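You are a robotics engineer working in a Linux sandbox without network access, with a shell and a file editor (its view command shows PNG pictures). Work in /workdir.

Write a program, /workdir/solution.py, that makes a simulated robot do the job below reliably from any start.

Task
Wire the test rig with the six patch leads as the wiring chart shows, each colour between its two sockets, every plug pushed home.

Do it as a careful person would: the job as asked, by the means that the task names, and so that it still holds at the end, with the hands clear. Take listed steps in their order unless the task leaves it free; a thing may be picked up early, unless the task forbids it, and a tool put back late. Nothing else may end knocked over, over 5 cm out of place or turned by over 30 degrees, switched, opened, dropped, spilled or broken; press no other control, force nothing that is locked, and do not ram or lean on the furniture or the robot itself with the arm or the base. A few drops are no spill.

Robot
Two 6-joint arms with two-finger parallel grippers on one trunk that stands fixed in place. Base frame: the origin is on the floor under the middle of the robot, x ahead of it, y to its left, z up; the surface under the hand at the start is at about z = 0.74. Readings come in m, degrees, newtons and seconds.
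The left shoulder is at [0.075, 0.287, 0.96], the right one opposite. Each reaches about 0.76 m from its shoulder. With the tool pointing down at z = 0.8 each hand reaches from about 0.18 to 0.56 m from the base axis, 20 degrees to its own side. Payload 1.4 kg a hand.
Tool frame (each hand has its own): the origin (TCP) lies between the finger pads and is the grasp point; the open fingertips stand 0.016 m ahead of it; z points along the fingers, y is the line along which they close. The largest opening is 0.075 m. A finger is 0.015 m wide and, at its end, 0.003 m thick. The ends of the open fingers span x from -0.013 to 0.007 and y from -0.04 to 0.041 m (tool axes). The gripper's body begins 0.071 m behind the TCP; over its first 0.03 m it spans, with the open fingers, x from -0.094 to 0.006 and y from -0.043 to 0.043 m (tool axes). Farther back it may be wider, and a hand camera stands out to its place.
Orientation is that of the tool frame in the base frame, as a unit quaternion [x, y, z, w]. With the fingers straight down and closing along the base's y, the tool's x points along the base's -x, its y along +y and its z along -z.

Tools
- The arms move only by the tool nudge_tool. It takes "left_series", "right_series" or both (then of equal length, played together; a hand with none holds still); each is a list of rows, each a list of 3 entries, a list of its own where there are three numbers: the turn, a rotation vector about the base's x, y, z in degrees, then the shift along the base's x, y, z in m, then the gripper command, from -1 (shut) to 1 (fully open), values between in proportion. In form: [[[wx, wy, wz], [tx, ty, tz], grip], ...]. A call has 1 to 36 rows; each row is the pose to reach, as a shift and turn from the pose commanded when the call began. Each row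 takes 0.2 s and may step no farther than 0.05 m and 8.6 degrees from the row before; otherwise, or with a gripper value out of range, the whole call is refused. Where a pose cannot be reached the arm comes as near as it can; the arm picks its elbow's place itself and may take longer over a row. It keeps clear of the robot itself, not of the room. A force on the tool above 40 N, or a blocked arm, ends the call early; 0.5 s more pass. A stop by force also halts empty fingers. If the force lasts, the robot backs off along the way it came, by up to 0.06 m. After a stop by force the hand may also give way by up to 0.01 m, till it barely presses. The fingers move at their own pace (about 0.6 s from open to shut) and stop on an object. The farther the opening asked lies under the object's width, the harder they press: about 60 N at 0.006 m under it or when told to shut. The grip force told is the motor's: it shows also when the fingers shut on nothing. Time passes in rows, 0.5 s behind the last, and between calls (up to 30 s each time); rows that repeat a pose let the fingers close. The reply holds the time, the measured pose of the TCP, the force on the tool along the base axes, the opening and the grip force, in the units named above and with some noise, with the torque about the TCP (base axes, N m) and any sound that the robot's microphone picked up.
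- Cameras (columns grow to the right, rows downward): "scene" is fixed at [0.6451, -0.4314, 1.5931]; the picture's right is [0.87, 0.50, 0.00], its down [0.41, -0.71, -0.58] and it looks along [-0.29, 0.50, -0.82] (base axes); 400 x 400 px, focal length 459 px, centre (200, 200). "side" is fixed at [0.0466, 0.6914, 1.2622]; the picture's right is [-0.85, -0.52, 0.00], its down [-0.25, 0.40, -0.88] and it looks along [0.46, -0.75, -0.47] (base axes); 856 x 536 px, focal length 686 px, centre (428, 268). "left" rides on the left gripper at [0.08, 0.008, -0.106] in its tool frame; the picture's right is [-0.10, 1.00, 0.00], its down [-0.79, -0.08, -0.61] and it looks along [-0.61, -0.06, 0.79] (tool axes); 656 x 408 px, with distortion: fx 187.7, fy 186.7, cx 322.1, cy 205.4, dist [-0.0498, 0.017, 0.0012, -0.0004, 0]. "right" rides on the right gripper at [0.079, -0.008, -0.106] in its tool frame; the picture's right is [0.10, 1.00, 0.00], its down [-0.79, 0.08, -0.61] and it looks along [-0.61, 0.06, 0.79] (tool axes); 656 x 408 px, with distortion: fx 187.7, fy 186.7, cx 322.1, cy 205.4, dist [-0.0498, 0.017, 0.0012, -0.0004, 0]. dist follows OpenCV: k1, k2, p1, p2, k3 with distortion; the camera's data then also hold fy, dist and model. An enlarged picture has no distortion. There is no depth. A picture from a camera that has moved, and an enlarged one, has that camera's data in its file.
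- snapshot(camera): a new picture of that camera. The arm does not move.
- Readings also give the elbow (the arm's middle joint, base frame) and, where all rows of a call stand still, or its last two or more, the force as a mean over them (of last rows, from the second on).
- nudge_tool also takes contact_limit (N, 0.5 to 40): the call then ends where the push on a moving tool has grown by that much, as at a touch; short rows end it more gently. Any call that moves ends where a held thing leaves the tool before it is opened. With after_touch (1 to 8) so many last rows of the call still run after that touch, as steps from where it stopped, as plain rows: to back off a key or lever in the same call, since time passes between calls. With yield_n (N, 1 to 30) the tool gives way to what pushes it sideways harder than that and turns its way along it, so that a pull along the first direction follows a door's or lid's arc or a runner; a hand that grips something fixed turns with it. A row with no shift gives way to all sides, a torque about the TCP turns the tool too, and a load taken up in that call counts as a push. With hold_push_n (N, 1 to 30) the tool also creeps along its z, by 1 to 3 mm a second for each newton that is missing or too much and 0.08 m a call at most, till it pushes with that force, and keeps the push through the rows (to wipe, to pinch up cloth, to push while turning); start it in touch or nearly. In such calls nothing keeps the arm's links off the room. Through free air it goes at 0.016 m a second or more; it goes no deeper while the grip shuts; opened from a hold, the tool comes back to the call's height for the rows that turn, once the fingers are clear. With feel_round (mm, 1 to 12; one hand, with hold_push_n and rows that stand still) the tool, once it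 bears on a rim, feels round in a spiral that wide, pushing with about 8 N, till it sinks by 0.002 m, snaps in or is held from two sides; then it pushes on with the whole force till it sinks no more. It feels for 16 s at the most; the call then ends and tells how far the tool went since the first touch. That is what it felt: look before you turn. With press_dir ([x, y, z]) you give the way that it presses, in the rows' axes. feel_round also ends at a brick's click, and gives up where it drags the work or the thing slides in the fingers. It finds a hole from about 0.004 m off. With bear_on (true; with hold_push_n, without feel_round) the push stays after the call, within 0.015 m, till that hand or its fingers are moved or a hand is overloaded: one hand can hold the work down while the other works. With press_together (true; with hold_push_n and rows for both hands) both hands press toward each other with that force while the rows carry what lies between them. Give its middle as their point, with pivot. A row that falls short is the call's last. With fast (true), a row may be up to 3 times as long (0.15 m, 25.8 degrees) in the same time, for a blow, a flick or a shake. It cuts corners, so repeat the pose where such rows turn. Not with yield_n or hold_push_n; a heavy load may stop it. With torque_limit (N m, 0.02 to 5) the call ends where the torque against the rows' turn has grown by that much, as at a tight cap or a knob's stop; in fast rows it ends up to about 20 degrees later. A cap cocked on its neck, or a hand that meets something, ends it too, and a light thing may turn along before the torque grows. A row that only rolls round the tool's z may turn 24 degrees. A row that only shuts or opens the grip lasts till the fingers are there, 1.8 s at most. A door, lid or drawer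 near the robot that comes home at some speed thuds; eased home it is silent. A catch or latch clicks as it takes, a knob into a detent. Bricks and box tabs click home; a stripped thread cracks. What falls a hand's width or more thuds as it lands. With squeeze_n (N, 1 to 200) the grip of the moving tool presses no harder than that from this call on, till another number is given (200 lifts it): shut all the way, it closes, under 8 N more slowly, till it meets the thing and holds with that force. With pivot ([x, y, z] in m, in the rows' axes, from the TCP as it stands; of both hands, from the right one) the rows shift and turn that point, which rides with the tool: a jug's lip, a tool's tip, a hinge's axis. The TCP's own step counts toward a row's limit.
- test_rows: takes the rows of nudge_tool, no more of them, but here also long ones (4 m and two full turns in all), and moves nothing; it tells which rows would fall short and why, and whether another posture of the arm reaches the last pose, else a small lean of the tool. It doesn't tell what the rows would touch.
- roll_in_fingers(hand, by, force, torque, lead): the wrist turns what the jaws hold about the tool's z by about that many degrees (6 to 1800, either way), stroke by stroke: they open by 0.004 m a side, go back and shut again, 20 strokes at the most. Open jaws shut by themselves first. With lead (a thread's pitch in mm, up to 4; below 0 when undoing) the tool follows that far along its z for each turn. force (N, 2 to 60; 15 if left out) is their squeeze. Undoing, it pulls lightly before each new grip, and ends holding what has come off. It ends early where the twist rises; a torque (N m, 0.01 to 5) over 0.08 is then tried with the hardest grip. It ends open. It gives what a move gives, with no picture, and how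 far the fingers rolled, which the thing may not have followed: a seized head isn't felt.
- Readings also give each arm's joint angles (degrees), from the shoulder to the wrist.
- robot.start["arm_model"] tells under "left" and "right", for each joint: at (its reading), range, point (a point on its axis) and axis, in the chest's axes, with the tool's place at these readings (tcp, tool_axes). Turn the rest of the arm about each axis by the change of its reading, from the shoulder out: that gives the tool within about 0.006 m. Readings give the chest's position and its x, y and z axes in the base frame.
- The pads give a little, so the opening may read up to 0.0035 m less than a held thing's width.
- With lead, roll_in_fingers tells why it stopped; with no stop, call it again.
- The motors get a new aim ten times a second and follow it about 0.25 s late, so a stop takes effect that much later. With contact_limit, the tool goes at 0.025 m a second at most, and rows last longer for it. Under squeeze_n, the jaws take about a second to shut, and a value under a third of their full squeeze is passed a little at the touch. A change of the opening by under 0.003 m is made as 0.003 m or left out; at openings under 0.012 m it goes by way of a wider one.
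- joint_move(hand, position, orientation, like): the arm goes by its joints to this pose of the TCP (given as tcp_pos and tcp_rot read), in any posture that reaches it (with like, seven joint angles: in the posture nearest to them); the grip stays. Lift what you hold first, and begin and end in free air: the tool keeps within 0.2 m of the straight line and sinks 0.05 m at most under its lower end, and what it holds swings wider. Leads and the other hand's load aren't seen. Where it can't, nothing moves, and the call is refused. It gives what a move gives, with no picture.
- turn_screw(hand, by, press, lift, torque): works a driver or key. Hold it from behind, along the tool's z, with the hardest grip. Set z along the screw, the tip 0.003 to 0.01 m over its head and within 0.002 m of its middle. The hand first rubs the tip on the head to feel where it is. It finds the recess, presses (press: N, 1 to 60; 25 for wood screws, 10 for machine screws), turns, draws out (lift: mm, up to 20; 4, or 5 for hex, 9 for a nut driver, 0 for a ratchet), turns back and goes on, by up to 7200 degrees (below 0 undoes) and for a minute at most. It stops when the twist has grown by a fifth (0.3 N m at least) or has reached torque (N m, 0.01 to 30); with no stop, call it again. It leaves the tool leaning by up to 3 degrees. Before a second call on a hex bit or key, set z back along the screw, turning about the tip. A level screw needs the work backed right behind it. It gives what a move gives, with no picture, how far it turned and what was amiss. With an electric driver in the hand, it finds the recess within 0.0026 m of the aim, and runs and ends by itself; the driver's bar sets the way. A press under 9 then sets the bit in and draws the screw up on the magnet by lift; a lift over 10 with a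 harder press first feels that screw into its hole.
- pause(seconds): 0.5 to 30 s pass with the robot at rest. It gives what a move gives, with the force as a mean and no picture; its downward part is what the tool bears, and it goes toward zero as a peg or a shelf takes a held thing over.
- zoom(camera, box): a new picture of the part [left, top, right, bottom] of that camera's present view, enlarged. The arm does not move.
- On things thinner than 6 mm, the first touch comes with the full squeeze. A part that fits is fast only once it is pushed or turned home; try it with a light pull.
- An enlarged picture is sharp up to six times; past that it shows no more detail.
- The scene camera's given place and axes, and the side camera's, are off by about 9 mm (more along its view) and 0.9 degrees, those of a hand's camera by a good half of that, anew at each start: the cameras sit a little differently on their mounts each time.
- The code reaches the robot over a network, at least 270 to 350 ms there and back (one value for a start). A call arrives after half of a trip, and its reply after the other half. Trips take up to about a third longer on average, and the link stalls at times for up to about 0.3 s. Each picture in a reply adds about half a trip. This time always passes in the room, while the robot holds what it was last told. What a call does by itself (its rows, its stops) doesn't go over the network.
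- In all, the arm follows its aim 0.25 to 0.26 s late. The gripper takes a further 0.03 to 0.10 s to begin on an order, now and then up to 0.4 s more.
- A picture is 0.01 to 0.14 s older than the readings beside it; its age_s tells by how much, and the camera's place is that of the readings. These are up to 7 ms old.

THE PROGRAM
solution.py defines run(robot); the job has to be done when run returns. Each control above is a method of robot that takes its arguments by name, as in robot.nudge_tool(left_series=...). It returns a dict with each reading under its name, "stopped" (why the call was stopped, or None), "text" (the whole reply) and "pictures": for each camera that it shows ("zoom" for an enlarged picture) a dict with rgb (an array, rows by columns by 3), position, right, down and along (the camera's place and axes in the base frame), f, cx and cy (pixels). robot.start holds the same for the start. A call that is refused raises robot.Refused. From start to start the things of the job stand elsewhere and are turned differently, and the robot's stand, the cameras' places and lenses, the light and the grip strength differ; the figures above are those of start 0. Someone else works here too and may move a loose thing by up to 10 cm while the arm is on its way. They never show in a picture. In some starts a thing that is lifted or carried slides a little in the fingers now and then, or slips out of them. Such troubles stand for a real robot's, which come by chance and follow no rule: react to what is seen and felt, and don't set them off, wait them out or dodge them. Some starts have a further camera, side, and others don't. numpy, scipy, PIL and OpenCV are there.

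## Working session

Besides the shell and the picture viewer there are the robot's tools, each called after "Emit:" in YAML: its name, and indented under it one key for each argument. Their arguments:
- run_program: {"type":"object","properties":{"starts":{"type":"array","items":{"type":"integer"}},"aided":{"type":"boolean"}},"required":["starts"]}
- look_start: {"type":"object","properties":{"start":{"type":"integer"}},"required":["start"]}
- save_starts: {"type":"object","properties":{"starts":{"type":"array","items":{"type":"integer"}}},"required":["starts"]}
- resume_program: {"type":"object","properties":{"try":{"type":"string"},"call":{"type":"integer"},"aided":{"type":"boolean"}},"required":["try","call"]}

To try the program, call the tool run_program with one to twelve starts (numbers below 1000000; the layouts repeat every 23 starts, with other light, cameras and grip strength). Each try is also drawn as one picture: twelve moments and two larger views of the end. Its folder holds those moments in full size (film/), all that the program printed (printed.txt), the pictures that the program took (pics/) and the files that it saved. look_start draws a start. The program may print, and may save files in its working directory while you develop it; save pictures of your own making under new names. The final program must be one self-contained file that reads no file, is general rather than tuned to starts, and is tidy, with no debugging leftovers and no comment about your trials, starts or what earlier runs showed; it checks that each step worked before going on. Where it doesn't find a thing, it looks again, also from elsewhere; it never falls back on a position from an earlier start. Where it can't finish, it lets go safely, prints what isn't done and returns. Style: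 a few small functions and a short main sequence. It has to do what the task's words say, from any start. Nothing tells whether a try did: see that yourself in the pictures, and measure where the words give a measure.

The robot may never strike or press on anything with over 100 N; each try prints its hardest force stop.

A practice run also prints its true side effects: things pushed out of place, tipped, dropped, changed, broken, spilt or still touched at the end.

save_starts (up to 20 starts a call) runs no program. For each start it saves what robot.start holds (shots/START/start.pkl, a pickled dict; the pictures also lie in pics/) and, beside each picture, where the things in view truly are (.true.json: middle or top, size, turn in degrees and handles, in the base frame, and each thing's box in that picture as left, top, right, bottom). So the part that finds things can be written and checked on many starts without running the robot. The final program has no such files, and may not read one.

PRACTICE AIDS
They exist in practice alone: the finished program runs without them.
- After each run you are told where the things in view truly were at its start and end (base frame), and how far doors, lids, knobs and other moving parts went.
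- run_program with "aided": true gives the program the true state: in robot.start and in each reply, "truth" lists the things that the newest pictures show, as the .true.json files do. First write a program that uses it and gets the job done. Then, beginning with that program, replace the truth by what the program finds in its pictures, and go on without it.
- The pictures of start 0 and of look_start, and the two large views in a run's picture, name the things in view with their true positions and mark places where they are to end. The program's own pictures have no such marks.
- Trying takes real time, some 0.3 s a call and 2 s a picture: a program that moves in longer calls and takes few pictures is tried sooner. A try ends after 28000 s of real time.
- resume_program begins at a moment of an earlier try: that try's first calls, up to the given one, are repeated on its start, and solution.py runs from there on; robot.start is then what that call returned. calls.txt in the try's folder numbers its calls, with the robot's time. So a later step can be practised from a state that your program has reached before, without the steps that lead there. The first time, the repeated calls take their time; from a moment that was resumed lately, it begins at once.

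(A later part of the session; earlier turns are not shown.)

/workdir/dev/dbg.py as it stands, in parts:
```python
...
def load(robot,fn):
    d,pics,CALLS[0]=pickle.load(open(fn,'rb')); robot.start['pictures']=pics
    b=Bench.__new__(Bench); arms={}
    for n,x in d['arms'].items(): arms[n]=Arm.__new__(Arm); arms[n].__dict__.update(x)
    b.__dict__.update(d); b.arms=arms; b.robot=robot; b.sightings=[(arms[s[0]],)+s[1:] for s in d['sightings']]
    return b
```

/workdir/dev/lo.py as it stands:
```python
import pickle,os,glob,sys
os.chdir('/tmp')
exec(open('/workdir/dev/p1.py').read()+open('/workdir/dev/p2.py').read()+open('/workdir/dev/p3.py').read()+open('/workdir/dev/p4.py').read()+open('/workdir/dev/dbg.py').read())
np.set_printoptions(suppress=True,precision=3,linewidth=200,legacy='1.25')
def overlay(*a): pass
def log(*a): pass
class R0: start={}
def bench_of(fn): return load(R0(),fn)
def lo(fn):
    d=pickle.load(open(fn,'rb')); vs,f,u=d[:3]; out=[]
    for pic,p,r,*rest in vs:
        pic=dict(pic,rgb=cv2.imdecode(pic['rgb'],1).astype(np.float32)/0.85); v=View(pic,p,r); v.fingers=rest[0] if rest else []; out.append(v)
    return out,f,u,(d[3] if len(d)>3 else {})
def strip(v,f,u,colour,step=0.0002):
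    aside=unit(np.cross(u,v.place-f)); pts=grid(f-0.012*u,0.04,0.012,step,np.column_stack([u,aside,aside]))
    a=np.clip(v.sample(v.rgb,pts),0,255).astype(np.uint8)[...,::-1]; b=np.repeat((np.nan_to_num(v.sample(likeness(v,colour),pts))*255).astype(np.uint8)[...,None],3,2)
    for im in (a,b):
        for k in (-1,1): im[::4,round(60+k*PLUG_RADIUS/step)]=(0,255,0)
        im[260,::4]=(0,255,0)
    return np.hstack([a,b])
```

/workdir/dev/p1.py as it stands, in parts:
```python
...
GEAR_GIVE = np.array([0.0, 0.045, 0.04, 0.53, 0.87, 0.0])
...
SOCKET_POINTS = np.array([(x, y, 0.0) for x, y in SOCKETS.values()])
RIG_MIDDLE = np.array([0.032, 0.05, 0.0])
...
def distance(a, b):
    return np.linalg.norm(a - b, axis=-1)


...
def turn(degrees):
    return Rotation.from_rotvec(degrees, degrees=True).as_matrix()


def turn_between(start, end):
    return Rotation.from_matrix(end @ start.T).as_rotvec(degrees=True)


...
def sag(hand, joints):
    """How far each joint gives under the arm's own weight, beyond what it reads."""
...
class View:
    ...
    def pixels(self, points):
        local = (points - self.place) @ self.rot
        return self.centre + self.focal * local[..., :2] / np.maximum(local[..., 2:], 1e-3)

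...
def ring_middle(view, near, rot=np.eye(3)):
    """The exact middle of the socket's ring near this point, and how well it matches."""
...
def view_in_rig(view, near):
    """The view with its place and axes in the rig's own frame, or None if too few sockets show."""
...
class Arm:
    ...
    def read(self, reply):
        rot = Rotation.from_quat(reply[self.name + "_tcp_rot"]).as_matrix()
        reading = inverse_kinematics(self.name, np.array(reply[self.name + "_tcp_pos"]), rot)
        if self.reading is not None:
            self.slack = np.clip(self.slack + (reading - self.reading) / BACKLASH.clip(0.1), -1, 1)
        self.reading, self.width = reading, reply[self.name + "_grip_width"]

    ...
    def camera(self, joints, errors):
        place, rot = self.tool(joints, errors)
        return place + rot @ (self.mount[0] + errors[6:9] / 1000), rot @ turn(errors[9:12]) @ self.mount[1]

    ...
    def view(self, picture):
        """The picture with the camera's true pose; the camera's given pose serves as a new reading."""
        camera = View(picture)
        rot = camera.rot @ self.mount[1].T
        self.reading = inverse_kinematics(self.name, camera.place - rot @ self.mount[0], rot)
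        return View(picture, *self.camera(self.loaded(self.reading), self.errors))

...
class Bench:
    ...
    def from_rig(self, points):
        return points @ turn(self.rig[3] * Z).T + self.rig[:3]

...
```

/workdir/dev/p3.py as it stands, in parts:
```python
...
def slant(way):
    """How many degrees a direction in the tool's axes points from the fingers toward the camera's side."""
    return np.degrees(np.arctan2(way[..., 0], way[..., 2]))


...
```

View /workdir/v/a.png

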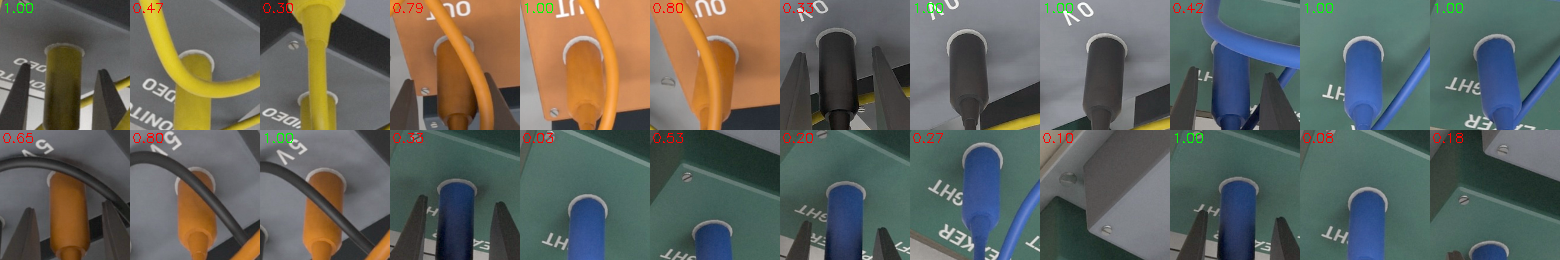

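```bash
cd /workdir; cat > dev/t29.py <<'E'
exec(open('/workdir/dev/lo.py').read())
for s in sys.argv[2:]:
    s,n=s.split(':')
    fn=min(glob.glob(f'/workdir/runs/{sys.argv[1]}_start{s}/state_*.pkl'),key=lambda f:int(f.split('_')[-1][:-4]))
    b=bench_of(fn); a=b.arms[n]; print(s,n,a.errors[:6].round(1))
    for arm,j,p,r in b.sightings:
        if arm is a:
            rr=turn(b.rig[3]*Z)
            def mis(d):
                P,R=a.camera(j+d,a.errors)
                return np.r_[(P+0.13*R[:,2]-(p+0.13*r[:,2])@rr.T-b.rig[:3])/0.0008,turn_between(rr@r,R)/0.14,d/20]
            d=least_squares(mis,np.zeros(6)).x
            print('   q',j.round(0),'torque',(sag(n,j)/np.where(GEAR_GIVE>0,GEAR_GIVE,1))[1:5].round(2),'fix',d.round(1))
E
python3 dev/t29.py 027 103:right 98:right 105:left; python3 - <<'E'
import pickle
d=pickle.load(open('/workdir/shots/0/start.pkl','rb'))
for j in d['arm_model']['right']['joints']: print(j)
E
```

```text
103 right [ 2.7  0.2 -0.5 -6.7 -2.3  0.8]
   q [36. 38. 56. 67. -5. 15.] torque [11.36  5.96  0.48  0.05] fix [-0.   0.   0.1 -0.1  0.   0.1]
   q [ 10.  24. 104.  30.  29.  97.] torque [ 9.24  5.65  0.57 -0.33] fix [-0.   0.  -0.1  0.1  0.  -0.1]
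   q [ 59.  31.  93.  39. -32. -88.] torque [10.2   5.67  0.45  0.37] fix [-0.  0. -0. -0.  0. -0.]
   q [  48.   59.   42.   75.  -14. -102.] torque [13.23  5.65  0.09  0.2 ] fix [-0.  -0.3  0.5 -0.1  0.1 -0. ]
   q [ 34.  25.  87.  48.  -7. 107.] torque [9.74 6.09 0.58 0.04] fix [ 0.1 -0.   0.  -0.1 -0.   0. ]
   q [ 10.  24. 104.  29.  29.  97.] torque [ 9.22  5.63  0.57 -0.33] fix [ 0.   0.   0.1 -0.1  0.  -0. ]
   q [19. 52. 39. 75. 18. 36.] torque [12.73  5.79  0.36 -0.22] fix [-0.1 -1.5  0.5 -1.6  0.1 -0. ]
   q [23. 35. 90. 24. 18.  8.] torque [11.02  6.02  0.81 -0.18] fix [-0.1 -0.1  0.1 -0.   0.  -0. ]
   q [ 59.  31.  93.  38. -32. -87.] torque [10.21  5.68  0.46  0.37] fix [ 0.   0.  -0.  -0.  -0.1 -0. ]
98 right [ 3.1 -0.2  1.1 -5.7  1.   1.4]
   q [33. 60. 14. 86. -4. 13.] torque [12.95  5.35  0.53  0.04] fix [ -0.1 -10.1  17.  -10.3   0.2   0.1]
   q [12. 26. 95. 36. 29. 99.] torque [ 9.8   5.92  0.61 -0.33] fix [ 0.   0.  -0.1  0.1  0.  -0.1]
   q [ 58.  34.  81.  46. -46.  85.] torque [10.79  5.93  0.47  0.43] fix [ 0.  -0.1  0.1  0.1 -0.   0.1]
   q [36. 28. 77. 45. -3.  5.] torque [10.48  6.33  0.77  0.03] fix [ 0.   0.2 -0.4  0.2 -0.  -0. ]
   q [ 58.  34.  81.  47. -32. -88.] torque [10.85  5.9   0.45  0.37] fix [ 0.   0.1  0.   0.  -0.   0.2]
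   q [ 55.  66.  34.  78. -30. -96.] torque [13.65  5.62  0.07  0.37] fix [ 0.  -1.9  1.3 -2.1  0.1  0.1]
   q [ 10.  43.  67.  60.  48. -96.] torque [11.77  5.81  0.27 -0.47] fix [-0.  -0.1  0.2  0.   0.  -0.1]
105 left [ 2.6  0.2 -0.3  2.7  0.8  0.8]
   q [-36.  25.  73.  63.   5. -15.] torque [ 9.71  6.03  0.5  -0.05] fix [-0.   0.4 -0.6  0.3 -0.1 -0. ]
   q [ -60.   51.   43.   80.   36. -111.] torque [12.48  5.67  0.19 -0.36] fix [ 0.   0.3 -0.6  0.4  0.1 -0. ]
   q [ -23.   30.  106.   15.  -24. -110.] torque [9.87 5.44 0.75 0.26] fix [ 0.  -0.2  0.2 -0.2  0.   0.1]
   q [-20.  61.  44.  72. -30. -96.] torque [13.36  5.64  0.08  0.36] fix [ 0.  -0.1  0.1  0.2 -0.   0. ]
   q [-57.  12. 117.  10.  30. -51.] torque [ 7.9   6.01  0.98 -0.24] fix [ 0.   0.1  0.2 -0.4 -0.1  0. ]
   q [-30.   8. 123.   4. -22.  41.] torque [7.29 6.05 1.1  0.16] fix [-0.  -0.   0.2 -0.4  0.   0. ]
   q [-25.  60.  41.  70. -44.  76.] torque [13.37  5.79  0.23  0.44] fix [ 0.   0.2  0.4  0.5 -0.1  0. ]
   q [-61.  36.  97.  24.  28. 101.] torque [10.6   5.48  0.62 -0.32] fix [-0.   0.1 -0.2  0.1 -0.  -0.1]Traceback (most recent call last):
  File "<stdin>", line 3, in <module>
KeyError: 'joints'
```

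```bash
cd /workdir; python3 - <<'E'
import pickle,numpy as np
np.set_printoptions(suppress=True,precision=1,linewidth=200)
P=pickle.load(open('/workdir/runs/027_start98/plays.pkl','rb'))
for p in [p for p in P[:26] if p[0]=='right']: print(len(p[3]),'cmd',p[3][-1],'read',p[4],'F',p[5],p[7])
E
sed -n 18,40p runs/027_start98/calls.txt | tr '\n' ';'; ls runs/027_start98/pics | head -20 | tr '\n' ' '; python3 - <<'E'
import pickle
d=pickle.load(open('/workdir/shots/0/start.pkl','rb'))
print(d['arm_model']['right'])
E
```

```text
8 cmd [ -4.4   3.2 101.1  75.   -0.5  -4.4] read [ -4.6   2.9 101.3  75.4  -0.7  -4.5] F [-3.6, 0.5, -1.4] False
16 cmd [37.5 57.5 13.1 89.9 -5.6 16.2] read [37.3 56.4 16.8 89.5 -5.6 16.5] F [0.6, -0.5, 0.1] False
3 cmd [32.8 60.2 12.8 85.9 -4.1 12. ] read [33.2 55.8 18.3 82.5 -4.3 12.5] F [0.6, 0.3, 1.7] False
34 cmd [11.9 24.7 95.3 34.6 29.4 99.9] read [12.1 25.5 94.8 35.1 29.3 99.4] F [3.8, 1.3, 0.4] False
15 cmd [ 58.2  34.3  80.4  45.4 -47.1  85.2] read [ 57.9  33.   81.5  45.3 -46.4  85.1] F [-2.0, -4.4, 0.0] False
11 cmd [35.3 26.9 76.7 44.6 -2.4  4.5] read [35.6 27.6 76.7 44.8 -2.8  4.9] F [4.7, 3.6, 1.0] False
6 cmd [ 28.6   5.8 123.9   0.5  12.8 -31.7] read [ 28.8   6.2 123.6   0.9  12.4 -31.3] F [3.9, 4.2, 1.8] False
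15 cmd [ 58.7  34.9  80.1  47.  -33.3 -88.3] read [ 58.4  34.2  80.5  46.8 -32.7 -87.6] F [-1.7, -5.4, -0.9] False
4 cmd [ 54.4  67.5  30.8  78.9 -29.7 -96.5] read [ 54.9  66.2  33.2  78.5 -30.3 -96. ] F [-3.9, -4.0, -0.9] False
16 cmd [  9.2  41.6  66.2  59.8  49.2 -96.7] read [  9.5  42.5  65.6  60.3  48.8 -96.7] F [9.8, 0.0, 1.9] False
23 cmd [ -7.8   3.6 101.1  81.6  -1.1  -5.3] read [ -7.7   4.2 100.7  81.3  -0.5  -5.7] F [3.3, 0.7, 1.3] False
3 cmd [  6.3   6.1 106.2  74.4   0.    8. ] read [  6.2   5.8 105.5  75.   -0.2   7.8] F [0.0, 0.2, 2.9] False
6 cmd [ 2.4 38.7 60.4 77.3 -1.9  4.1] read [ 2.6 37.5 62.3 76.4 -1.5  4.2] F [-9.6, -0.4, -3.5] False
6 cmd [ -7.8   3.6 101.1  81.9  -0.2  -6.1] read [ -7.6   3.8 101.3  80.8  -0.4  -5.8] F [3.7, 0.6, 0.9] False
18 43.2 s nudge_tool;19 47.6 s nudge_tool;20 47.9 s zoom;21 49.6 s nudge_tool;22 50.0 s zoom;23 58.1 s nudge_tool;24 58.5 s zoom;25 62.7 s nudge_tool;26 63.1 s zoom;27 66.4 s nudge_tool;28 66.8 s zoom;29 69.1 s nudge_tool;30 69.5 s zoom;31 73.6 s nudge_tool;32 74.0 s zoom;33 76.0 s nudge_tool;34 76.3 s zoom;35 80.7 s nudge_tool;36 81.0 s zoom;37 87.2 s nudge_tool;38 90.4 s nudge_tool;39 90.7 s zoom;40 99.8 s nudge_tool;000_left.json 000_left.png 000_right.json 000_right.png 000_scene.json 000_scene.png 000_side.json 000_side.png 003_zoom.json 003_zoom.png 006_zoom.json 006_zoom.png 008_zoom.json 008_zoom.png 011_zoom.json 011_zoom.png 014_zoom.json 014_zoom.png 016_zoom.json 016_zoom.png {'at': [31.97, 17.36, 0.0, 81.52, 80.7, 89.62, 31.76], 'range': [[-148.0, 173.0], [-88.0, 118.0], [0.0, 0.0], [2.0, 175.0], [-88.0, 88.0], [2.0, 178.0], [-118.0, 118.0]], 'point': [[0.06, -0.3, -0.0409], [0.077, -0.2894, 0.0], [0.077, -0.2894, 0.0], [0.1438, -0.2477, 0.252], [0.357, -0.1146, 0.2735], [0.391, -0.0934, 0.1997],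 [0.3575, -0.114, 0.1642]], 'axis': [[0.0, 0.0, 1.0], [-0.5295, 0.8483, 0.0], [0.0, 0.0, 0.0], [-0.5295, 0.8483, 0.0], [-0.5295, 0.8483, 0.0], [-0.8483, -0.5295, -0.0074], [0.0028, 0.0096, -1.0]], 'slides': [False, False, False, False, False, False, False], 'tcp': [0.3139, -0.1129, 0.033], 'tool_axes': [[-1.0, -0.0038, -0.0028], [-0.0038, 0.9999, 0.0096], [0.0028, 0.0096, -1.0]]}
```

```bash
cd /workdir; ls runs/027_start98/pics | grep zoom.png | head -18 | tr '\n' ' '; cat runs/027_start98/pics/034_zoom.json | tr -d ' \n' | cut -c1-500; python3 - <<'E'
import cv2,numpy as np,glob
fs=sorted(glob.glob('/workdir/runs/027_start98/pics/0*_zoom.png'))
fs=[f for f in fs if 19<=int(f.split('/')[-1][:3])<=37]
ims=[cv2.resize(cv2.imread(f)[:,122:534],(310,310)) for f in fs]
for f,im in zip(fs,ims): cv2.putText(im,f.split('/')[-1][:3],(3,15),0,0.6,(0,0,255),2)
ims+=[0*ims[0]]*(10-len(ims))
cv2.imwrite('/workdir/v/a.png',np.vstack([np.hstack(ims[:5]),np.hstack(ims[5:10])]))
E
```

```text
003_zoom.png 006_zoom.png 008_zoom.png 011_zoom.png 014_zoom.png 016_zoom.png 019_zoom.png 021_zoom.png 025_zoom.png 028_zoom.png 031_zoom.png 033_zoom.png 036_zoom.png 038_zoom.png 041_zoom.png 043_zoom.png 046_zoom.png 050_zoom.png cat: runs/027_start98/pics/034_zoom.json: No such file or directory
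```

View /workdir/v/a.png

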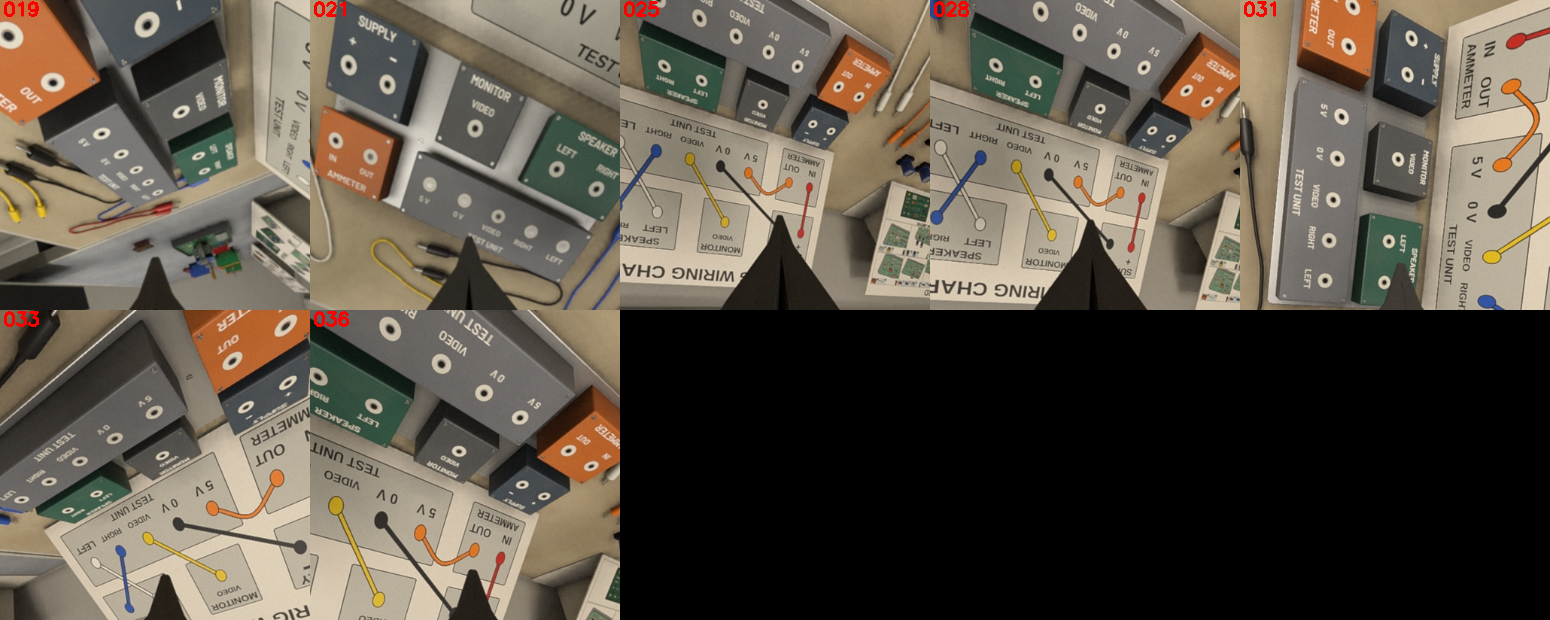

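```bash
cd /workdir; cat runs/027_start98/pics/036_zoom.json | tr -d ' \n' | cut -c1-500; echo; grep -n zoom runs/027_start98/calls.txt | head -17 | cut -d: -f2 | tr '\n' ';'
```

```text
{"position":[0.3507,-0.0933,1.0136],"right":[-0.5688,0.8211,-0.048],"down":[0.2743,0.2445,0.93],"along":[0.7753,0.5159,-0.3643],"f":402.3,"cx":327.8,"cy":384.1,"age_s":0.042}

3 4.6 s zoom;5 9.0 s zoom;7 13.7 s zoom;9 18.6 s zoom;11 22.7 s zoom;13 27.3 s zoom;15 31.5 s zoom;17 35.8 s zoom;20 47.9 s zoom;22 50.0 s zoom;24 58.5 s zoom;26 63.1 s zoom;28 66.8 s zoom;30 69.5 s zoom;32 74.0 s zoom;34 76.3 s zoom;36 81.0 s zoom;
```

```bash
cd /workdir; cat > dev/t30.py <<'E'
exec(open('/workdir/dev/lo.py').read())
import json
run='/workdir/runs/027_start98'
b=bench_of(min(glob.glob(run+'/state_*.pkl'),key=lambda f:int(f.split('_')[-1][:-4]))); a=b.arms['right']; ims=[]
for n in (25,28,31,33,36,38,41,43,46):
    pic=json.load(open(f'{run}/pics/{n:03d}_zoom.json')); pic['rgb']=cv2.imread(f'{run}/pics/{n:03d}_zoom.png')[...,::-1].astype(np.float32)
    v=a.view(pic); w=view_in_rig(v,b.from_rig(RIG_MIDDLE))
    s=''
    if w is not None:
        m=[ring_middle(w,k) for k in SOCKET_POINTS]; s=' '.join('%.1f'%(1000*distance(p,k)) if q>0.87 else '-' for (p,q),k in zip(m,SOCKET_POINTS))
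        rr=turn(b.rig[3]*Z); s+=' | '+str(((v.place-b.from_rig(w.place))*1000).round(1))+str(turn_between(rr@w.rot,v.rot).round(2))
    print(n,pic['age_s'],a.reading.round(1),s)
    if n in (28,43):
        im=np.ascontiguousarray(pic['rgb'].astype(np.uint8)[...,::-1])
        for p in v.pixels(b.from_rig(SOCKET_POINTS)): cv2.circle(im,tuple(p.round().astype(int).tolist()),3,(0,0,255),-1)
        if w is not None:
            for p in w.pixels(SOCKET_POINTS): cv2.circle(im,tuple(p.round().astype(int).tolist()),2,(0,255,0),-1)
        ims.append(im)
cv2.imwrite('/workdir/v/a.png',np.hstack(ims))
E
python3 dev/t30.py
```

```text
25 0.045 [37.3 57.1 17.7 88.7 -5.7 16.5] 0.0 0.0 0.0 0.0 0.0 0.0 0.0 0.0 0.0 0.0 0.0 - | [ -7.1  -4.2 -27.9][-5.32  5.85  0.31]
28 0.05 [33.2 59.1 13.8 85.6 -4.4 12.6] 0.0 0.0 0.0 0.0 0.0 0.0 0.0 0.0 0.0 0.0 - - | [ 2.6  2.3 -7.7][-2.12  2.53  0.05]
31 0.049 [12.  25.7 94.6 35.2 29.3 99.3] 0.0 0.0 0.0 0.0 0.1 - 0.0 0.0 0.0 0.0 0.0 0.0 | [ 0.2 -0.1 -0.2][ 0.04  0.02 -0.15]
33 0.025 [ 57.8  33.1  81.2  45.6 -46.4  85.1] 0.0 0.0 0.0 0.0 0.1 0.0 0.0 0.0 0.0 0.0 0.0 0.0 | [-1.8  1.3 -0.6][-0.07 -0.08  0.37]
36 0.042 [35.6 27.7 76.5 45.  -2.9  4.9] 0.0 0.0 0.0 0.0 0.0 0.0 0.0 0.0 0.0 0.0 0.0 - | [-0.5 -0.5 -0.4][ 0.02 -0.06  0.03]
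38 0.03 [ 29.    6.1 123.8   0.7  12.1 -31.4] 0.0 0.0 0.0 0.0 - 0.0 0.0 0.0 0.0 0.0 - - | [-1.6 -0.5 -2. ][-0.11  0.08  0.12]
41 0.049 [ 58.3  33.8  81.2  46.3 -32.8 -87.7] 0.0 0.0 0.0 0.0 0.0 0.1 0.0 0.0 0.0 0.0 0.0 0.0 | [-1.3  2.1  0.1][-0.17 -0.05  0.4 ]
43 0.041 [ 54.9  65.3  33.9  77.5 -30.4 -96.1] 0.0 0.1 0.0 0.0 0.0 0.0 0.0 0.0 0.0 0.0 0.0 0.0 | [  0.8   0.6 -12.9][-2.56  1.41  0.02]
46 0.027 [  9.4  42.1  66.4  59.6  48.8 -96.5] 0.1 0.1 0.0 0.1 0.1 0.1 0.0 0.1 0.0 0.0 0.0 0.0 | [0.9 0.2 0.7][ 0.04 -0.13 -0.04]
```

```bash
cd /workdir; cat > dev/t31.py <<'E'
import pickle,numpy as np,sys
np.set_printoptions(suppress=True,precision=1,linewidth=200)
run=f'/workdir/runs/{sys.argv[1]}'
P=pickle.load(open(run+'/plays.pkl','rb')); C=[l.split() for l in open(run+'/calls.txt') if 'nudge' in l]
t0,t1=map(float,sys.argv[2:4]); k=0; i=0
for c in C:
    if i>=len(P): break
    grp=[P[i]]; i+=1
    if i<len(P) and P[i][0]!=grp[0][0] and len(P[i][3])==len(grp[0][3]) and c is C[-1]: grp.append(P[i]); i+=1
    if t0<=float(c[1])<=t1:
        for p in grp: print(c[0],c[1],p[0][0],len(p[3]),'read',p[4],'cmd-read',p[3][-1]-p[4],'F',p[5],'T',p[6],'!'*p[7])
E
python3 dev/t31.py 027_start103 366 394; grep SETBACK runs/027_start103/log.txt | cut -d' ' -f3- | sort | uniq -c; grep -o "out of reach.*" runs/027_start103/log.txt | sed 's/row [0-9]*//g; s/short by.*//' | sort | uniq -c
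```

```text
171 366.4 r 2 read [24.8 47.2 68.2 39.7  3.  -3.1] cmd-read [-0.2 -0.5 -0.1  0.5  0.5 -0.3] F [3.9, 2.2, -0.1] T [-0.05, -0.03, -0.04] 
173 371.4 r 18 read [ -6.7   3.8 102.1  82.8   1.9  -4.5] cmd-read [-0.3  0.3  0.6 -0.2  0.3 -0.5] F [-1.5, 1.3, 1.2] T [-0.01, 0.0, -0.05] 
174 374.3 l 10 read [-37.9  34.4  67.   72.5   4.2 -35.9] cmd-read [-0.3 -0.4  0.5  0.6  1.2 -0.4] F [-6.2, 5.2, -2.5] T [-0.06, 0.01, -0.09] 
176 379.7 l 14 read [-51.4  47.4  75.9  58.9  -2.4  20.3] cmd-read [-0.5 -1.2  3.  -1.4  0.5  0.1] F [1.3, -1.8, 1.5] T [0.04, 0.02, 0.01] 
178 381.7 l 3 read [-43.3  55.   61.7  65.8  -1.8  27.9] cmd-read [ 0.2 -1.5  2.9 -1.3  1.1  0.4] F [-6.1, 5.0, 0.0] T [-0.04, -0.03, 0.05] 
180 384.8 l 5 read [-43.7  59.   65.3  57.7  -1.7  26.2] cmd-read [-0.1 -1.7  4.1 -2.   1.1 -0.3] F [4.5, -3.8, -0.2] T [-0.03, 0.09, -0.01] 
181 386.1 l 2 read [-43.7  59.   65.3  58.   -1.6  26. ] cmd-read [-0.3 -3.5  4.1 -2.2  1.  -0. ] F [0.6, -1.0, -2.4] T [-0.05, 0.01, 0.01] 
182 387.3 l 2 read [-43.6  58.9  65.4  57.8  -1.7  26.2] cmd-read [-0.4 -3.4  4.  -2.1  1.1  0.4] F [3.2, -2.8, -0.7] T [0.02, 0.07, 0.03] 
184 389.0 l 2 read [-43.6  58.9  65.4  57.8  -1.7  26.2] cmd-read [-0.4 -3.4  4.  -2.1  1.1  0.4] F [2.6, -2.9, -1.5] T [0.02, 0.03, 0.02] 
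185 390.5 l 3 read [-43.3  57.7  58.9  66.   -1.7  26.4] cmd-read [ 0.1 -3.3  3.  -1.3  0.6  0.4] F [-4.3, 2.9, -1.2] T [-0.06, -0.02, 0.04] 
186 391.7 r 2 read [ -6.8   3.9 102.3  82.8   2.   -4.5] cmd-read [-0.1  0.1  0.4 -0.2  0.2 -0.4] F [-0.3, 0.5, 0.9] T [-0.02, 0.02, -0.08] 
187 393.0 r 3 read [-6.7  4.3 97.5 87.3  2.  -4.6] cmd-read [-0.   0.9 -5.6  5.   0.2 -0.2] F [-3.0, 0.7, -2.3] T [-0.02, -0.05, -0.03] !
      4 no loose plug lies within reach
      1 the fingers missed the plug
     30 the hand does not get to the plug
     27 the helping hand does not get to the plug
      2 the pin did not find the socket
      1 the plug does not snap home
      4 the plug is not seen in the fingers
     33 out of reach, approached as far as the arm can:  (: joint 4 at its end (1 is at the shoulder); 
```

```bash
cd /workdir; python3 dev/t31.py 027_start103 0 380 | grep ' l ' | cut -c1-112 | awk 'NR<=22 || NR>=60' | tail -60; awk '/== .* black/{exit} {print}' runs/027_start103/log.txt | grep -E 'NOTE|==|SETB' | cut -c1-200
```

```text
2 5.2 l 12 read [-35.9  24.5  72.6  62.7   5.1 -14.8] cmd-read [-0.2  0.5 -0.1 -0.7 -0.2 -0.4] F [-0.5, 0.1, 0.2
4 9.7 l 14 read [ -59.7   48.8   60.1   70.1   49.  -110.1] cmd-read [-0.3  0.6 -0.1 -0.5  0.9 -0.6] F [-1.4, 8.
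6 14.6 l 17 read [  -9.5   43.8   64.1   65.7  -29.4 -100.8] cmd-read [ 0.3 -0.4  0.7 -0.8 -0.9  0.2] F [3.3, -0
8 20.2 l 21 read [-53.1  15.2 116.7  12.4  37.4 -62. ] cmd-read [-0.2 -0.7  0.8 -0.9  0.5  0.7] F [2.8, -2.1, -0
10 23.2 l 8 read [-21.1   6.7 130.4  -5.1 -17.3  -4.4] cmd-read [ 0.4 -0.5  0.3 -0.1 -0.8  0.4] F [3.1, -0.8, 0.
12 29.1 l 22 read [-57.1  53.1  47.8  76.7  30.   93.6] cmd-read [-0.2  0.6 -0.2  0.1  0.7  0.5] F [-0.9, 4.0, -
14 34.0 l 17 read [ -6.8  39.5  76.8  55.2 -48.8 100.6] cmd-read [ 0.3 -0.6  0.4 -0.3 -0.7  0.4] F [1.6, -1.7, -
16 38.9 l 17 read [-53.6  16.1 114.7  20.   24.5 108.6] cmd-read [-0.4 -0.1  0.6 -0.6  0.9  0.4] F [1.0, -1.3, 0
18 46.5 l 29 read [  4.2   2.9 101.5  75.8  -0.1   4. ] cmd-read [ 0.2  0.2 -0.3  0.1 -0.3 -0.3] F [-4.3, -0.1, 
69 180.6 l 3 read [-9.5 12.2 99.9 75.3 -1.1 -8.1] cmd-read [-0.2  0.9 -0.7 -0.1 -0.3 -0. ] F [-6.2, 2.5, -1.7] T
71 188.9 l 5 read [-7.2 36.3 63.8 72.4  0.5 -5.9] cmd-read [ 0.3  0.9 -0.8  0.1  0.5  0.5] F [-7.0, -0.8, -2.9] 
73 197.1 l 6 read [  2.1   2.9 101.6  78.2   0.    3.7] cmd-read [ 0.3 -0.6  0.6  0.1 -0.5  0.4] F [3.5, -0.3, 0
88 226.1 l 13 read [-27.2  43.7  65.6  64.  -56.   24.5] cmd-read [-0.2  1.  -1.1  0.2 -0.7  0.5] F [-7.7, 2.8, 
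91 229.4 l 6 read [-32.2  45.2  71.2  49.7 -55.9  16. ] cmd-read [-0.2  0.7  0.4 -0.5  0.6 -0.5] F [-4.2, 2.2, 1
92 230.7 l 2 read [-32.2  44.9  71.7  48.7 -55.4  15.2] cmd-read [ 0.  -0.8 -0.5  0.4  0.3  0.1] F [4.5, -1.5, -
93 231.9 l 2 read [-32.   44.8  71.2  49.8 -55.8  16. ] cmd-read [ 0.1 -0.7 -0.6  0.4 -0.4  0.3] F [3.3, -0.2, -
94 233.3 l 2 read [-32.   44.8  71.1  49.7 -55.8  15.9] cmd-read [ 0.1 -0.8 -0.5  0.4 -0.4  0.5] F [2.2, -1.6, 0
97 238.2 l 11 read [-27.2  48.4  79.5  44.1 -56.1 -47. ] cmd-read [ 0.2 -0.8 -0.2  0.4 -0.9 -0.4] F [5.1, -1.5, 
98 239.5 l 2 read [-27.1  48.3  79.3  45.  -56.2 -46.7] cmd-read [ 0.2 -0.7 -1.1  0.9 -1.1  0.4] F [-5.1, 1.4, -
99 240.8 l 2 read [-27.2  48.4  78.2  46.3 -56.  -46. ] cmd-read [-0.  -0.5 -0.2 -0.1 -1.3 -0.3] F [1.9, 0.0, -0
101 243.7 l 2 read [-27.2  48.2  78.4  45.9 -56.5 -46.1] cmd-read [ 0.  -0.4 -0.4  0.2 -0.8 -0.2] F [-0.9, 0.5, 
102 245.1 l 3 read [-21.9  48.1  72.6  60.3 -56.8 -36.5] cmd-read [ 0.2 -1.2 -0.3  0.2 -0.7  0.1] F [-2.5, -0.1,
== 188.9 yellow video right 0.0485 20 210 [0.5201, -0.0414, 0.7742]
NOTE 269.7 None ['heard: snap']
NOTE 272.1 stopped in row 5 (right hand): the arm was blocked; the commanded pose is now the measured one ['stopped in row 5 (right hand): the arm was blocked; the commanded pose is now the measured o
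== 282.9 yellow monitor video right 0.3005 35 210 [0.5819, 0.017, 0.7742]
NOTE 353.2 None ['heard: snap']
NOTE 355.8 stopped in row 6 (right hand): the arm was blocked; the commanded pose is now the measured one ['stopped in row 6 (right hand): the arm was blocked; the commanded pose is now the measured o
```

```bash
cd /workdir; python3 dev/t31.py 027_start103 245 382 | grep ' l ' | sed 's/T \[.*\]//' | cut -c1-150;  awk '/== .* black/{exit} {print}' runs/027_start103/log.txt | grep -E 'stopped' | cut -c1-600 | head -1
```

```text
102 245.1 l 3 read [-21.9  48.1  72.6  60.3 -56.8 -36.5] cmd-read [ 0.2 -1.2 -0.3  0.2 -0.7  0.1] F [-2.5, -0.1, -1.5]  
103 248.5 l 12 read [  2.    2.4 102.1  77.9  -0.    3.3] cmd-read [ 0.4 -0.5  0.1  0.4  0.4  0.5] F [1.3, -0.9, 0.7]  
137 312.2 l 15 read [-25.5  54.8  52.2  75.6 -62.7  27.4] cmd-read [-0.1 -0.7  1.6 -1.1 -0.3  0.4] F [-4.4, 1.4, -0.2]  
140 315.5 l 6 read [-31.   52.6  61.2  58.3 -62.5  16.7] cmd-read [-0.1 -1.9  1.9 -0.9  0.9 -0.1] F [6.3, -1.1, 0.4]  
141 316.7 l 2 read [-30.6  52.6  61.3  57.8 -62.4  16.9] cmd-read [ 0.4 -2.3  1.7 -0.4  1.   0.5] F [3.4, -1.3, -0.7]  
142 317.9 l 2 read [-30.4  52.6  61.2  59.1 -62.3  17.7] cmd-read [ 0.3 -2.3  1.8 -0.5  0.9 -0.1] F [7.8, -3.0, -1.4]  
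143 319.4 l 2 read [-30.5  51.9  61.9  58.8 -62.3  17.2] cmd-read [ 0.4 -1.5  1.2 -0.2  0.9  0.4] F [4.4, -1.8, 0.2]  
146 324.3 l 10 read [-27.5  55.4  67.8  54.1 -62.5 -33.5] cmd-read [ 0.3 -2.   1.6 -0.1 -0.2  0.3] F [7.8, -2.9, -2.5]  
147 325.5 l 2 read [-27.3  54.6  69.1  54.3 -62.3 -33.1] cmd-read [ 0.3 -1.7  0.9  1.1  0.5  1.1] F [1.8, -1.7, -2.6]  
148 326.8 l 2 read [-27.3  54.5  69.2  54.1 -62.4 -33. ] cmd-read [ 0.3 -1.7  0.4  1.5  0.6  1.2] F [2.7, -1.9, -1.5]  
149 328.1 l 2 read [-27.3  54.5  69.1  54.1 -62.2 -33.1] cmd-read [ 0.3 -1.6 -0.2  1.5  0.5  1.2] F [-1.1, -0.3, -3.1]  
151 331.0 l 2 read [-27.3  54.5  68.9  54.8 -62.1 -32.9] cmd-read [ 0.3 -1.6  0.   0.8  0.4  1.1] F [0.1, 0.1, -1.2]  
152 332.4 l 3 read [-22.1  56.5  60.4  71.  -61.9 -22.4] cmd-read [ 0.4  0.4 -0.6  1.3  0.4  1.1] F [-10.0, 1.0, 1.2]  
153 335.7 l 12 read [  1.7   3.2 101.9  77.9  -0.4   3.1] cmd-read [ 0.7 -0.9  0.4  0.6  0.9  0.9] F [4.2, -0.9, 1.6]  
174 374.3 l 10 read [-37.9  34.4  67.   72.5   4.2 -35.9] cmd-read [-0.3 -0.4  0.5  0.6  1.2 -0.4] F [-6.2, 5.2, -2.5]  
176 379.7 l 14 read [-51.4  47.4  75.9  58.9  -2.4  20.3] cmd-read [-0.5 -1.2  3.  -1.4  0.5  0.1] F [1.3, -1.8, 1.5]  
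178 381.7 l 3 read [-43.3  55.   61.7  65.8  -1.8  27.9] cmd-read [ 0.2 -1.5  2.9 -1.3  1.1  0.4] F [-6.1, 5.0, 0.0]  
NOTE 272.1 stopped in row 5 (right hand): the arm was blocked; the commanded pose is now the measured one ['stopped in row 5 (right hand): the arm was blocked; the commanded pose is now the measured one']
```

```bash
cd /workdir; cat > dev/t32.py <<'E'
exec(open('/workdir/dev/lo.py').read())
rows=[]
for run in sorted(glob.glob('/workdir/runs/02[457]_*')):
    fs=glob.glob(run+'/state_*.pkl')
    b=bench_of(min(fs,key=lambda f:int(f.split('_')[-1][:-4])))
    for a,j,p,r in b.sightings:
        P,R=a.camera(j,a.errors); rr=turn(b.rig[3]*Z)
        gap=P+0.13*R[:,2]-(p+0.13*r[:,2])@rr.T-b.rig[:3]
        rows.append((j[2],j[1],j[3],j[4],np.linalg.norm(gap)*1000,np.linalg.norm(turn_between(rr@r,R)),run.split('start')[1]+a.name[0]))
rows.sort()
print(len(rows))
print(' | '.join('%.0f,%.0f,%.0f %.1f %s'%(r[0],r[1],r[2],r[4],r[6]) for r in rows if r[0]<50 or r[4]>2.5))
E
python3 dev/t32.py; awk '/== .* blue speaker/{c++} c==1' runs/027_start98/log.txt | cut -c1-150 | head -42
```

```text
374
14,60,86 14.5 98r | 14,62,85 0.7 39r | 14,62,85 0.6 39r | 14,59,86 2.6 24r | 17,59,85 5.6 24r | 22,55,84 0.5 100r | 31,69,81 0.2 109l | 31,69,81 0.2 101r | 31,58,81 0.4 28l | 32,66,64 0.2 53l | 32,69,81 0.5 109r | 34,66,78 13.6 98r | 35,59,80 0.2 35l | 36,63,77 3.5 94l | 36,58,79 0.3 35l | 36,68,81 0.1 110r | 39,52,75 12.7 103r | 39,58,67 0.3 53l | 41,60,70 4.9 105l | 41,65,78 0.2 96l | 42,58,82 0.6 0r | 42,56,77 0.6 98l | 42,59,75 1.2 103r | 42,59,78 0.5 28r | 43,51,80 0.5 105l | 43,56,80 0.4 101r | 43,60,80 0.2 39l | 43,51,81 0.7 102r | 43,60,80 0.5 39l | 44,58,65 1.0 24r | 44,54,61 0.6 39r | 44,44,73 0.2 96r | 44,54,61 0.6 39r | 44,61,72 1.1 105l | 44,57,65 1.1 24r |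 45,53,82 0.3 106r | 46,54,79 0.3 109l | 46,56,66 0.3 53l | 46,53,72 0.2 28l | 47,52,82 0.3 0l | 47,49,67 0.3 39r | 48,49,67 0.3 39r | 48,55,80 0.5 24l | 48,61,80 0.9 94l | 48,58,71 0.2 0l | 48,52,81 0.7 101l | 49,46,81 0.2 28r | 49,54,79 0.5 24l | 49,53,76 0.2 103l | 49,56,77 0.7 35l | 49,56,80 0.2 105r | 50,50,82 0.4 110l | 50,57,74 0.5 0r | 50,56,77 0.2 35l
== 587.6 blue speaker right right 0.1302 25 200 [0.5671, -0.0554, 0.7784]
  option 0.8237 [0.3032, -0.0849] [-0.98, 0.17] right 0.0
  located [0.2922, -0.0804, 0.7484] [-0.9693, 0.2457, 0.004] up 0.0001 0.9293 0.375
  shut 607.6 right 90.2313 [0.0004] [-0.8522, -0.5593, -1.0753] 0.0106
  meeting 0.1506 [0.3511, -0.0244, 0.88] [0.37, 0.0, 0.9] [0.6425, 0.5391, -0.5446] 1
  held [1.6952, -0.4825, -3.4905] slant 90.2 90.9 0.5484 0.75
  vise 625.0 [0.0011] [-0.0011, 0.0, 0.0103] 0.0106
  regrip 632.9 [0.001] [-0.8278, 0.0, -0.277] 0.011
  held [0.0917, 0.0509, 0.4189] slant 25.0 24.9 0.3272 1.0
  ring [3.2807, 2.6814, 0.0] 0.9573
  down 0 [0.0, 0.0, 0.0] [-2.0475, -1.2117, 0.0] 2.719
  push 653.7 11 [0.0, 0.0] [1.8692, 0.4235, 11.239] [2.5, 3.0, 15.1] 0.011
  down 1 [0.0, 0.0, 0.0] [-0.6993, 1.1846, 0.0] 2.7542
  push 660.5 11 [0.0, 0.0] [1.1131, 1.0705, 11.4616] [2.8, 2.1, 15.9] 0.0106
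  down 2 [0.4698, -0.171, 0.0] [-0.3972, -1.7812, 0.0] 2.6904
  push 667.4 11 [0.0, 0.0] [1.0822, -0.1614, 11.3305] [2.1, 2.1, 15.5] 0.0106
  down 3 [0.4698, -0.171, 0.0] [-0.4514, 1.5949, 0.0] 2.6829
  push 673.9 11 [0.0, 0.0] [0.776, 1.4489, 11.2721] [2.0, 2.1, 14.4] 0.0106
  held [0.0387, 0.0587, -0.0977] slant 24.9 25.0 0.3687 1.0
  ring [3.8918, 3.8768, 0.0] 0.7594
  down 4 [0.4698, -0.171, 0.0] [0.466, -1.2573, 0.0] 2.7877
  push 682.5 11 [0.0, 0.0] [0.3174, -0.3376, 11.3466] [0.7, 1.3, 14.9] 0.0106
  down 5 [0.6409, 0.2988, 0.0] [1.2097, 0.5208, 0.0] 2.5865
  push 689.3 11 [0.0, 0.0] [0.9944, 1.0173, 11.0804] [1.8, 1.1, 15.6] 0.0106
  down 6 [0.0, 0.0, 0.0] [-1.0049, -1.8656, 0.0] 2.7105
  push 695.9 11 [0.0, 0.0] [0.6934, -0.7446, 11.3881] [2.8, 2.3, 15.3] 0.0106
  down 7 [0.0, 0.0, 0.0] [-1.5086, 2.4254, 0.0] 2.5983
  push 702.6 11 [0.0, 0.0] [0.0138, 1.4866, 11.1594] [1.6, 1.7, 15.7] 0.0106
  held [0.0922, 0.0365, 0.0374] slant 25.0 25.1 0.3752 1.0
  ring [3.8879, 3.1627, 0.0] 0.7627
  down 8 [0.0, 0.0, 0.0] [0.3567, -0.6504, 0.0] 2.6937
  push 711.2 11 [0.0, 0.0] [0.0143, 0.7233, 11.322] [-0.7, -0.2, 14.0] 0.0106
  down 9 [-1.1107, -0.1278, 0.0] [-0.3636, -0.0891, 0.0] 2.541
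  push 717.8 11 [0.0, 0.0] [-2.7446, -0.7316, 0.2822] [0.3, 0.7, 10.6] 0.0106
  in 9 [-0.1638, -0.4885, -5.7178]
NOTE 720.5 None ['heard: snap']
  push 720.5 22 [0.0, 0.0] [2.9103, 1.7634, 4.2059] [-2.9, 0.2, 22.6] 0.0106
  push 722.3 27 [0.0, 0.0] [4.5471, 2.0771, 0.0464] [-2.2, 0.4, 27.4] 0.0106
  push 725.6 2 [0.0, 0.0] [0.5545, 2.0953, -0.0742] [5.2, 1.1, 3.3] 0.0106
  rims [0.33329999446868896, 0.01899999938905239, 0.53329998254776]
== again 733.7 speaker right
  push 747.4 -6 [0.0, 0.0] [2.346, -1.2478, -7.4801] [1.2, 0.4, -9.1] 0.0106
```

```bash
cd /workdir; python3 dev/t31.py 027_start98 640 700 | grep ' r ' | cut -c1-165 | head -14; grep -n 'STATE' runs/027_start98/log.txt | tr '\n' ' '; cat > dev/t33.py <<'E'
exec(open('/workdir/dev/lo.py').read())
run='/workdir/runs/027_start98'; ims=[]
for fn in sorted(glob.glob(run+'/o*.pkl')):
    vs,f,u,ex=lo(fn)
    if ex['colour']=='blue' and np.linalg.norm(f)<0.1 and abs(slant(u)-25)<8: ims.append(cv2.imread(fn[:-4]+'_blue.jpg')[:,-412:])
print(len(ims)); cv2.imwrite('/workdir/v/a.png',np.hstack(ims[1:5]))
E
python3 dev/t33.py
```

```text
324 644.0 r 23 read [22.8 58.3 41.5 60.5 -2.1  4.6] cmd-read [-0.4  1.2 -1.5  0.8  0.1  0.3] F [-6.1, -1.5, -0.9] T [0.0, -0.03, 0.04] 
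326 646.4 r 5 read [22.7 55.5 56.  48.1 -2.5  4.8] cmd-read [-0.3 -0.2  0.3 -0.2 -0.4 -0.1] F [2.8, 1.8, 2.0] T [-0.02, 0.09, -0.03] 
328 648.8 r 4 read [23.3 57.3 55.1 48.  -2.6  4.6] cmd-read [ 0.2  1.2 -1.5  0.4 -0.1 -0.3] F [-5.7, -3.2, 0.3] T [0.03, -0.02, 0.01] 
329 651.0 r 7 read [23.  62.2 46.8 52.  -2.4  4.5] cmd-read [-0.1  1.6 -0.3 -1.3 -0.1 -0.2] F [-7.5, -2.0, 2.4] T [0.0, 0.01, -0.04] 
330 653.7 r 9 read [23.2 60.3 50.9 49.6 -2.9  4.3] cmd-read [-0.   5.7  2.2  3.2 -1.5 -0.3] F [2.5, 3.0, 15.1] T [0.2, -0.14, 0.01] 
331 655.6 r 5 read [22.9 57.4 56.2 46.1 -2.3  4.6] cmd-read [-0.3 -0.8 -0.5  1.4  0.2  0.4] F [6.4, 3.3, -0.7] T [-0.01, -0.07, 0.04] 
332 657.9 r 7 read [22.8 61.2 48.8 50.8 -2.6  4.8] cmd-read [-0.2  1.8 -1.1 -0.3 -0.3  0.1] F [-7.9, -2.1, 1.2] T [0.02, 0.0, 0.01] 
333 660.5 r 9 read [22.9 60.  51.4 49.5 -2.9  4.6] cmd-read [ 0.   5.5  2.7  2.9 -1.4 -0.7] F [2.8, 2.1, 15.9] T [0.14, -0.13, -0.01] 
334 662.5 r 5 read [23.3 58.2 54.7 47.4 -2.5  4.6] cmd-read [ 0.2 -1.8  1.5 -0.1  0.3 -0. ] F [5.9, 1.9, -1.0] T [-0.04, -0.08, 0.01] 
335 664.8 r 7 read [23.1 60.9 49.3 50.4 -2.3  4.8] cmd-read [-0.1  1.7 -1.1 -0.4 -0.   0. ] F [-10.7, -3.6, 1.4] T [0.04, -0.04, 0.02] 
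336 667.4 r 9 read [23.3 59.8 51.8 49.1 -3.2  4.7] cmd-read [-0.2  5.5  2.5  3.1 -1.3 -0.6] F [2.1, 2.1, 15.5] T [0.18, -0.13, -0.04] 
337 669.3 r 4 read [23.  56.9 56.9 46.5 -2.2  4.8] cmd-read [-0.3 -0.7 -0.3  0.6  0.1 -0.6] F [0.2, 0.2, -1.3] T [0.05, -0.08, -0.04] 
338 671.5 r 7 read [22.8 60.6 50.  49.9 -2.7  4.2] cmd-read [-0.3  1.8 -1.3  0.  -0.2 -0.2] F [-7.6, -3.3, 1.0] T [0.07, -0.03, -0.02] 
339 673.9 r 8 read [23.  59.5 52.4 48.7 -3.   4. ] cmd-read [-0.   5.7  2.1  3.4 -1.4 -0.1] F [2.0, 2.1, 14.4] T [0.17, -0.13, 0.02] 
3:STATE 51 surveyed 25:STATE 103 video 43:STATE 145 monitor video 65:STATE 199 0 V 84:STATE 246 supply - 106:STATE 297 right 327:STATE 714 speaker right 350:STATE 768 left 370:STATE 815 speaker left 392:STATE 870 5 V 411:STATE 918 ammeter out 439:STATE 990 ammeter in 468:STATE 1060 supply + 17
```

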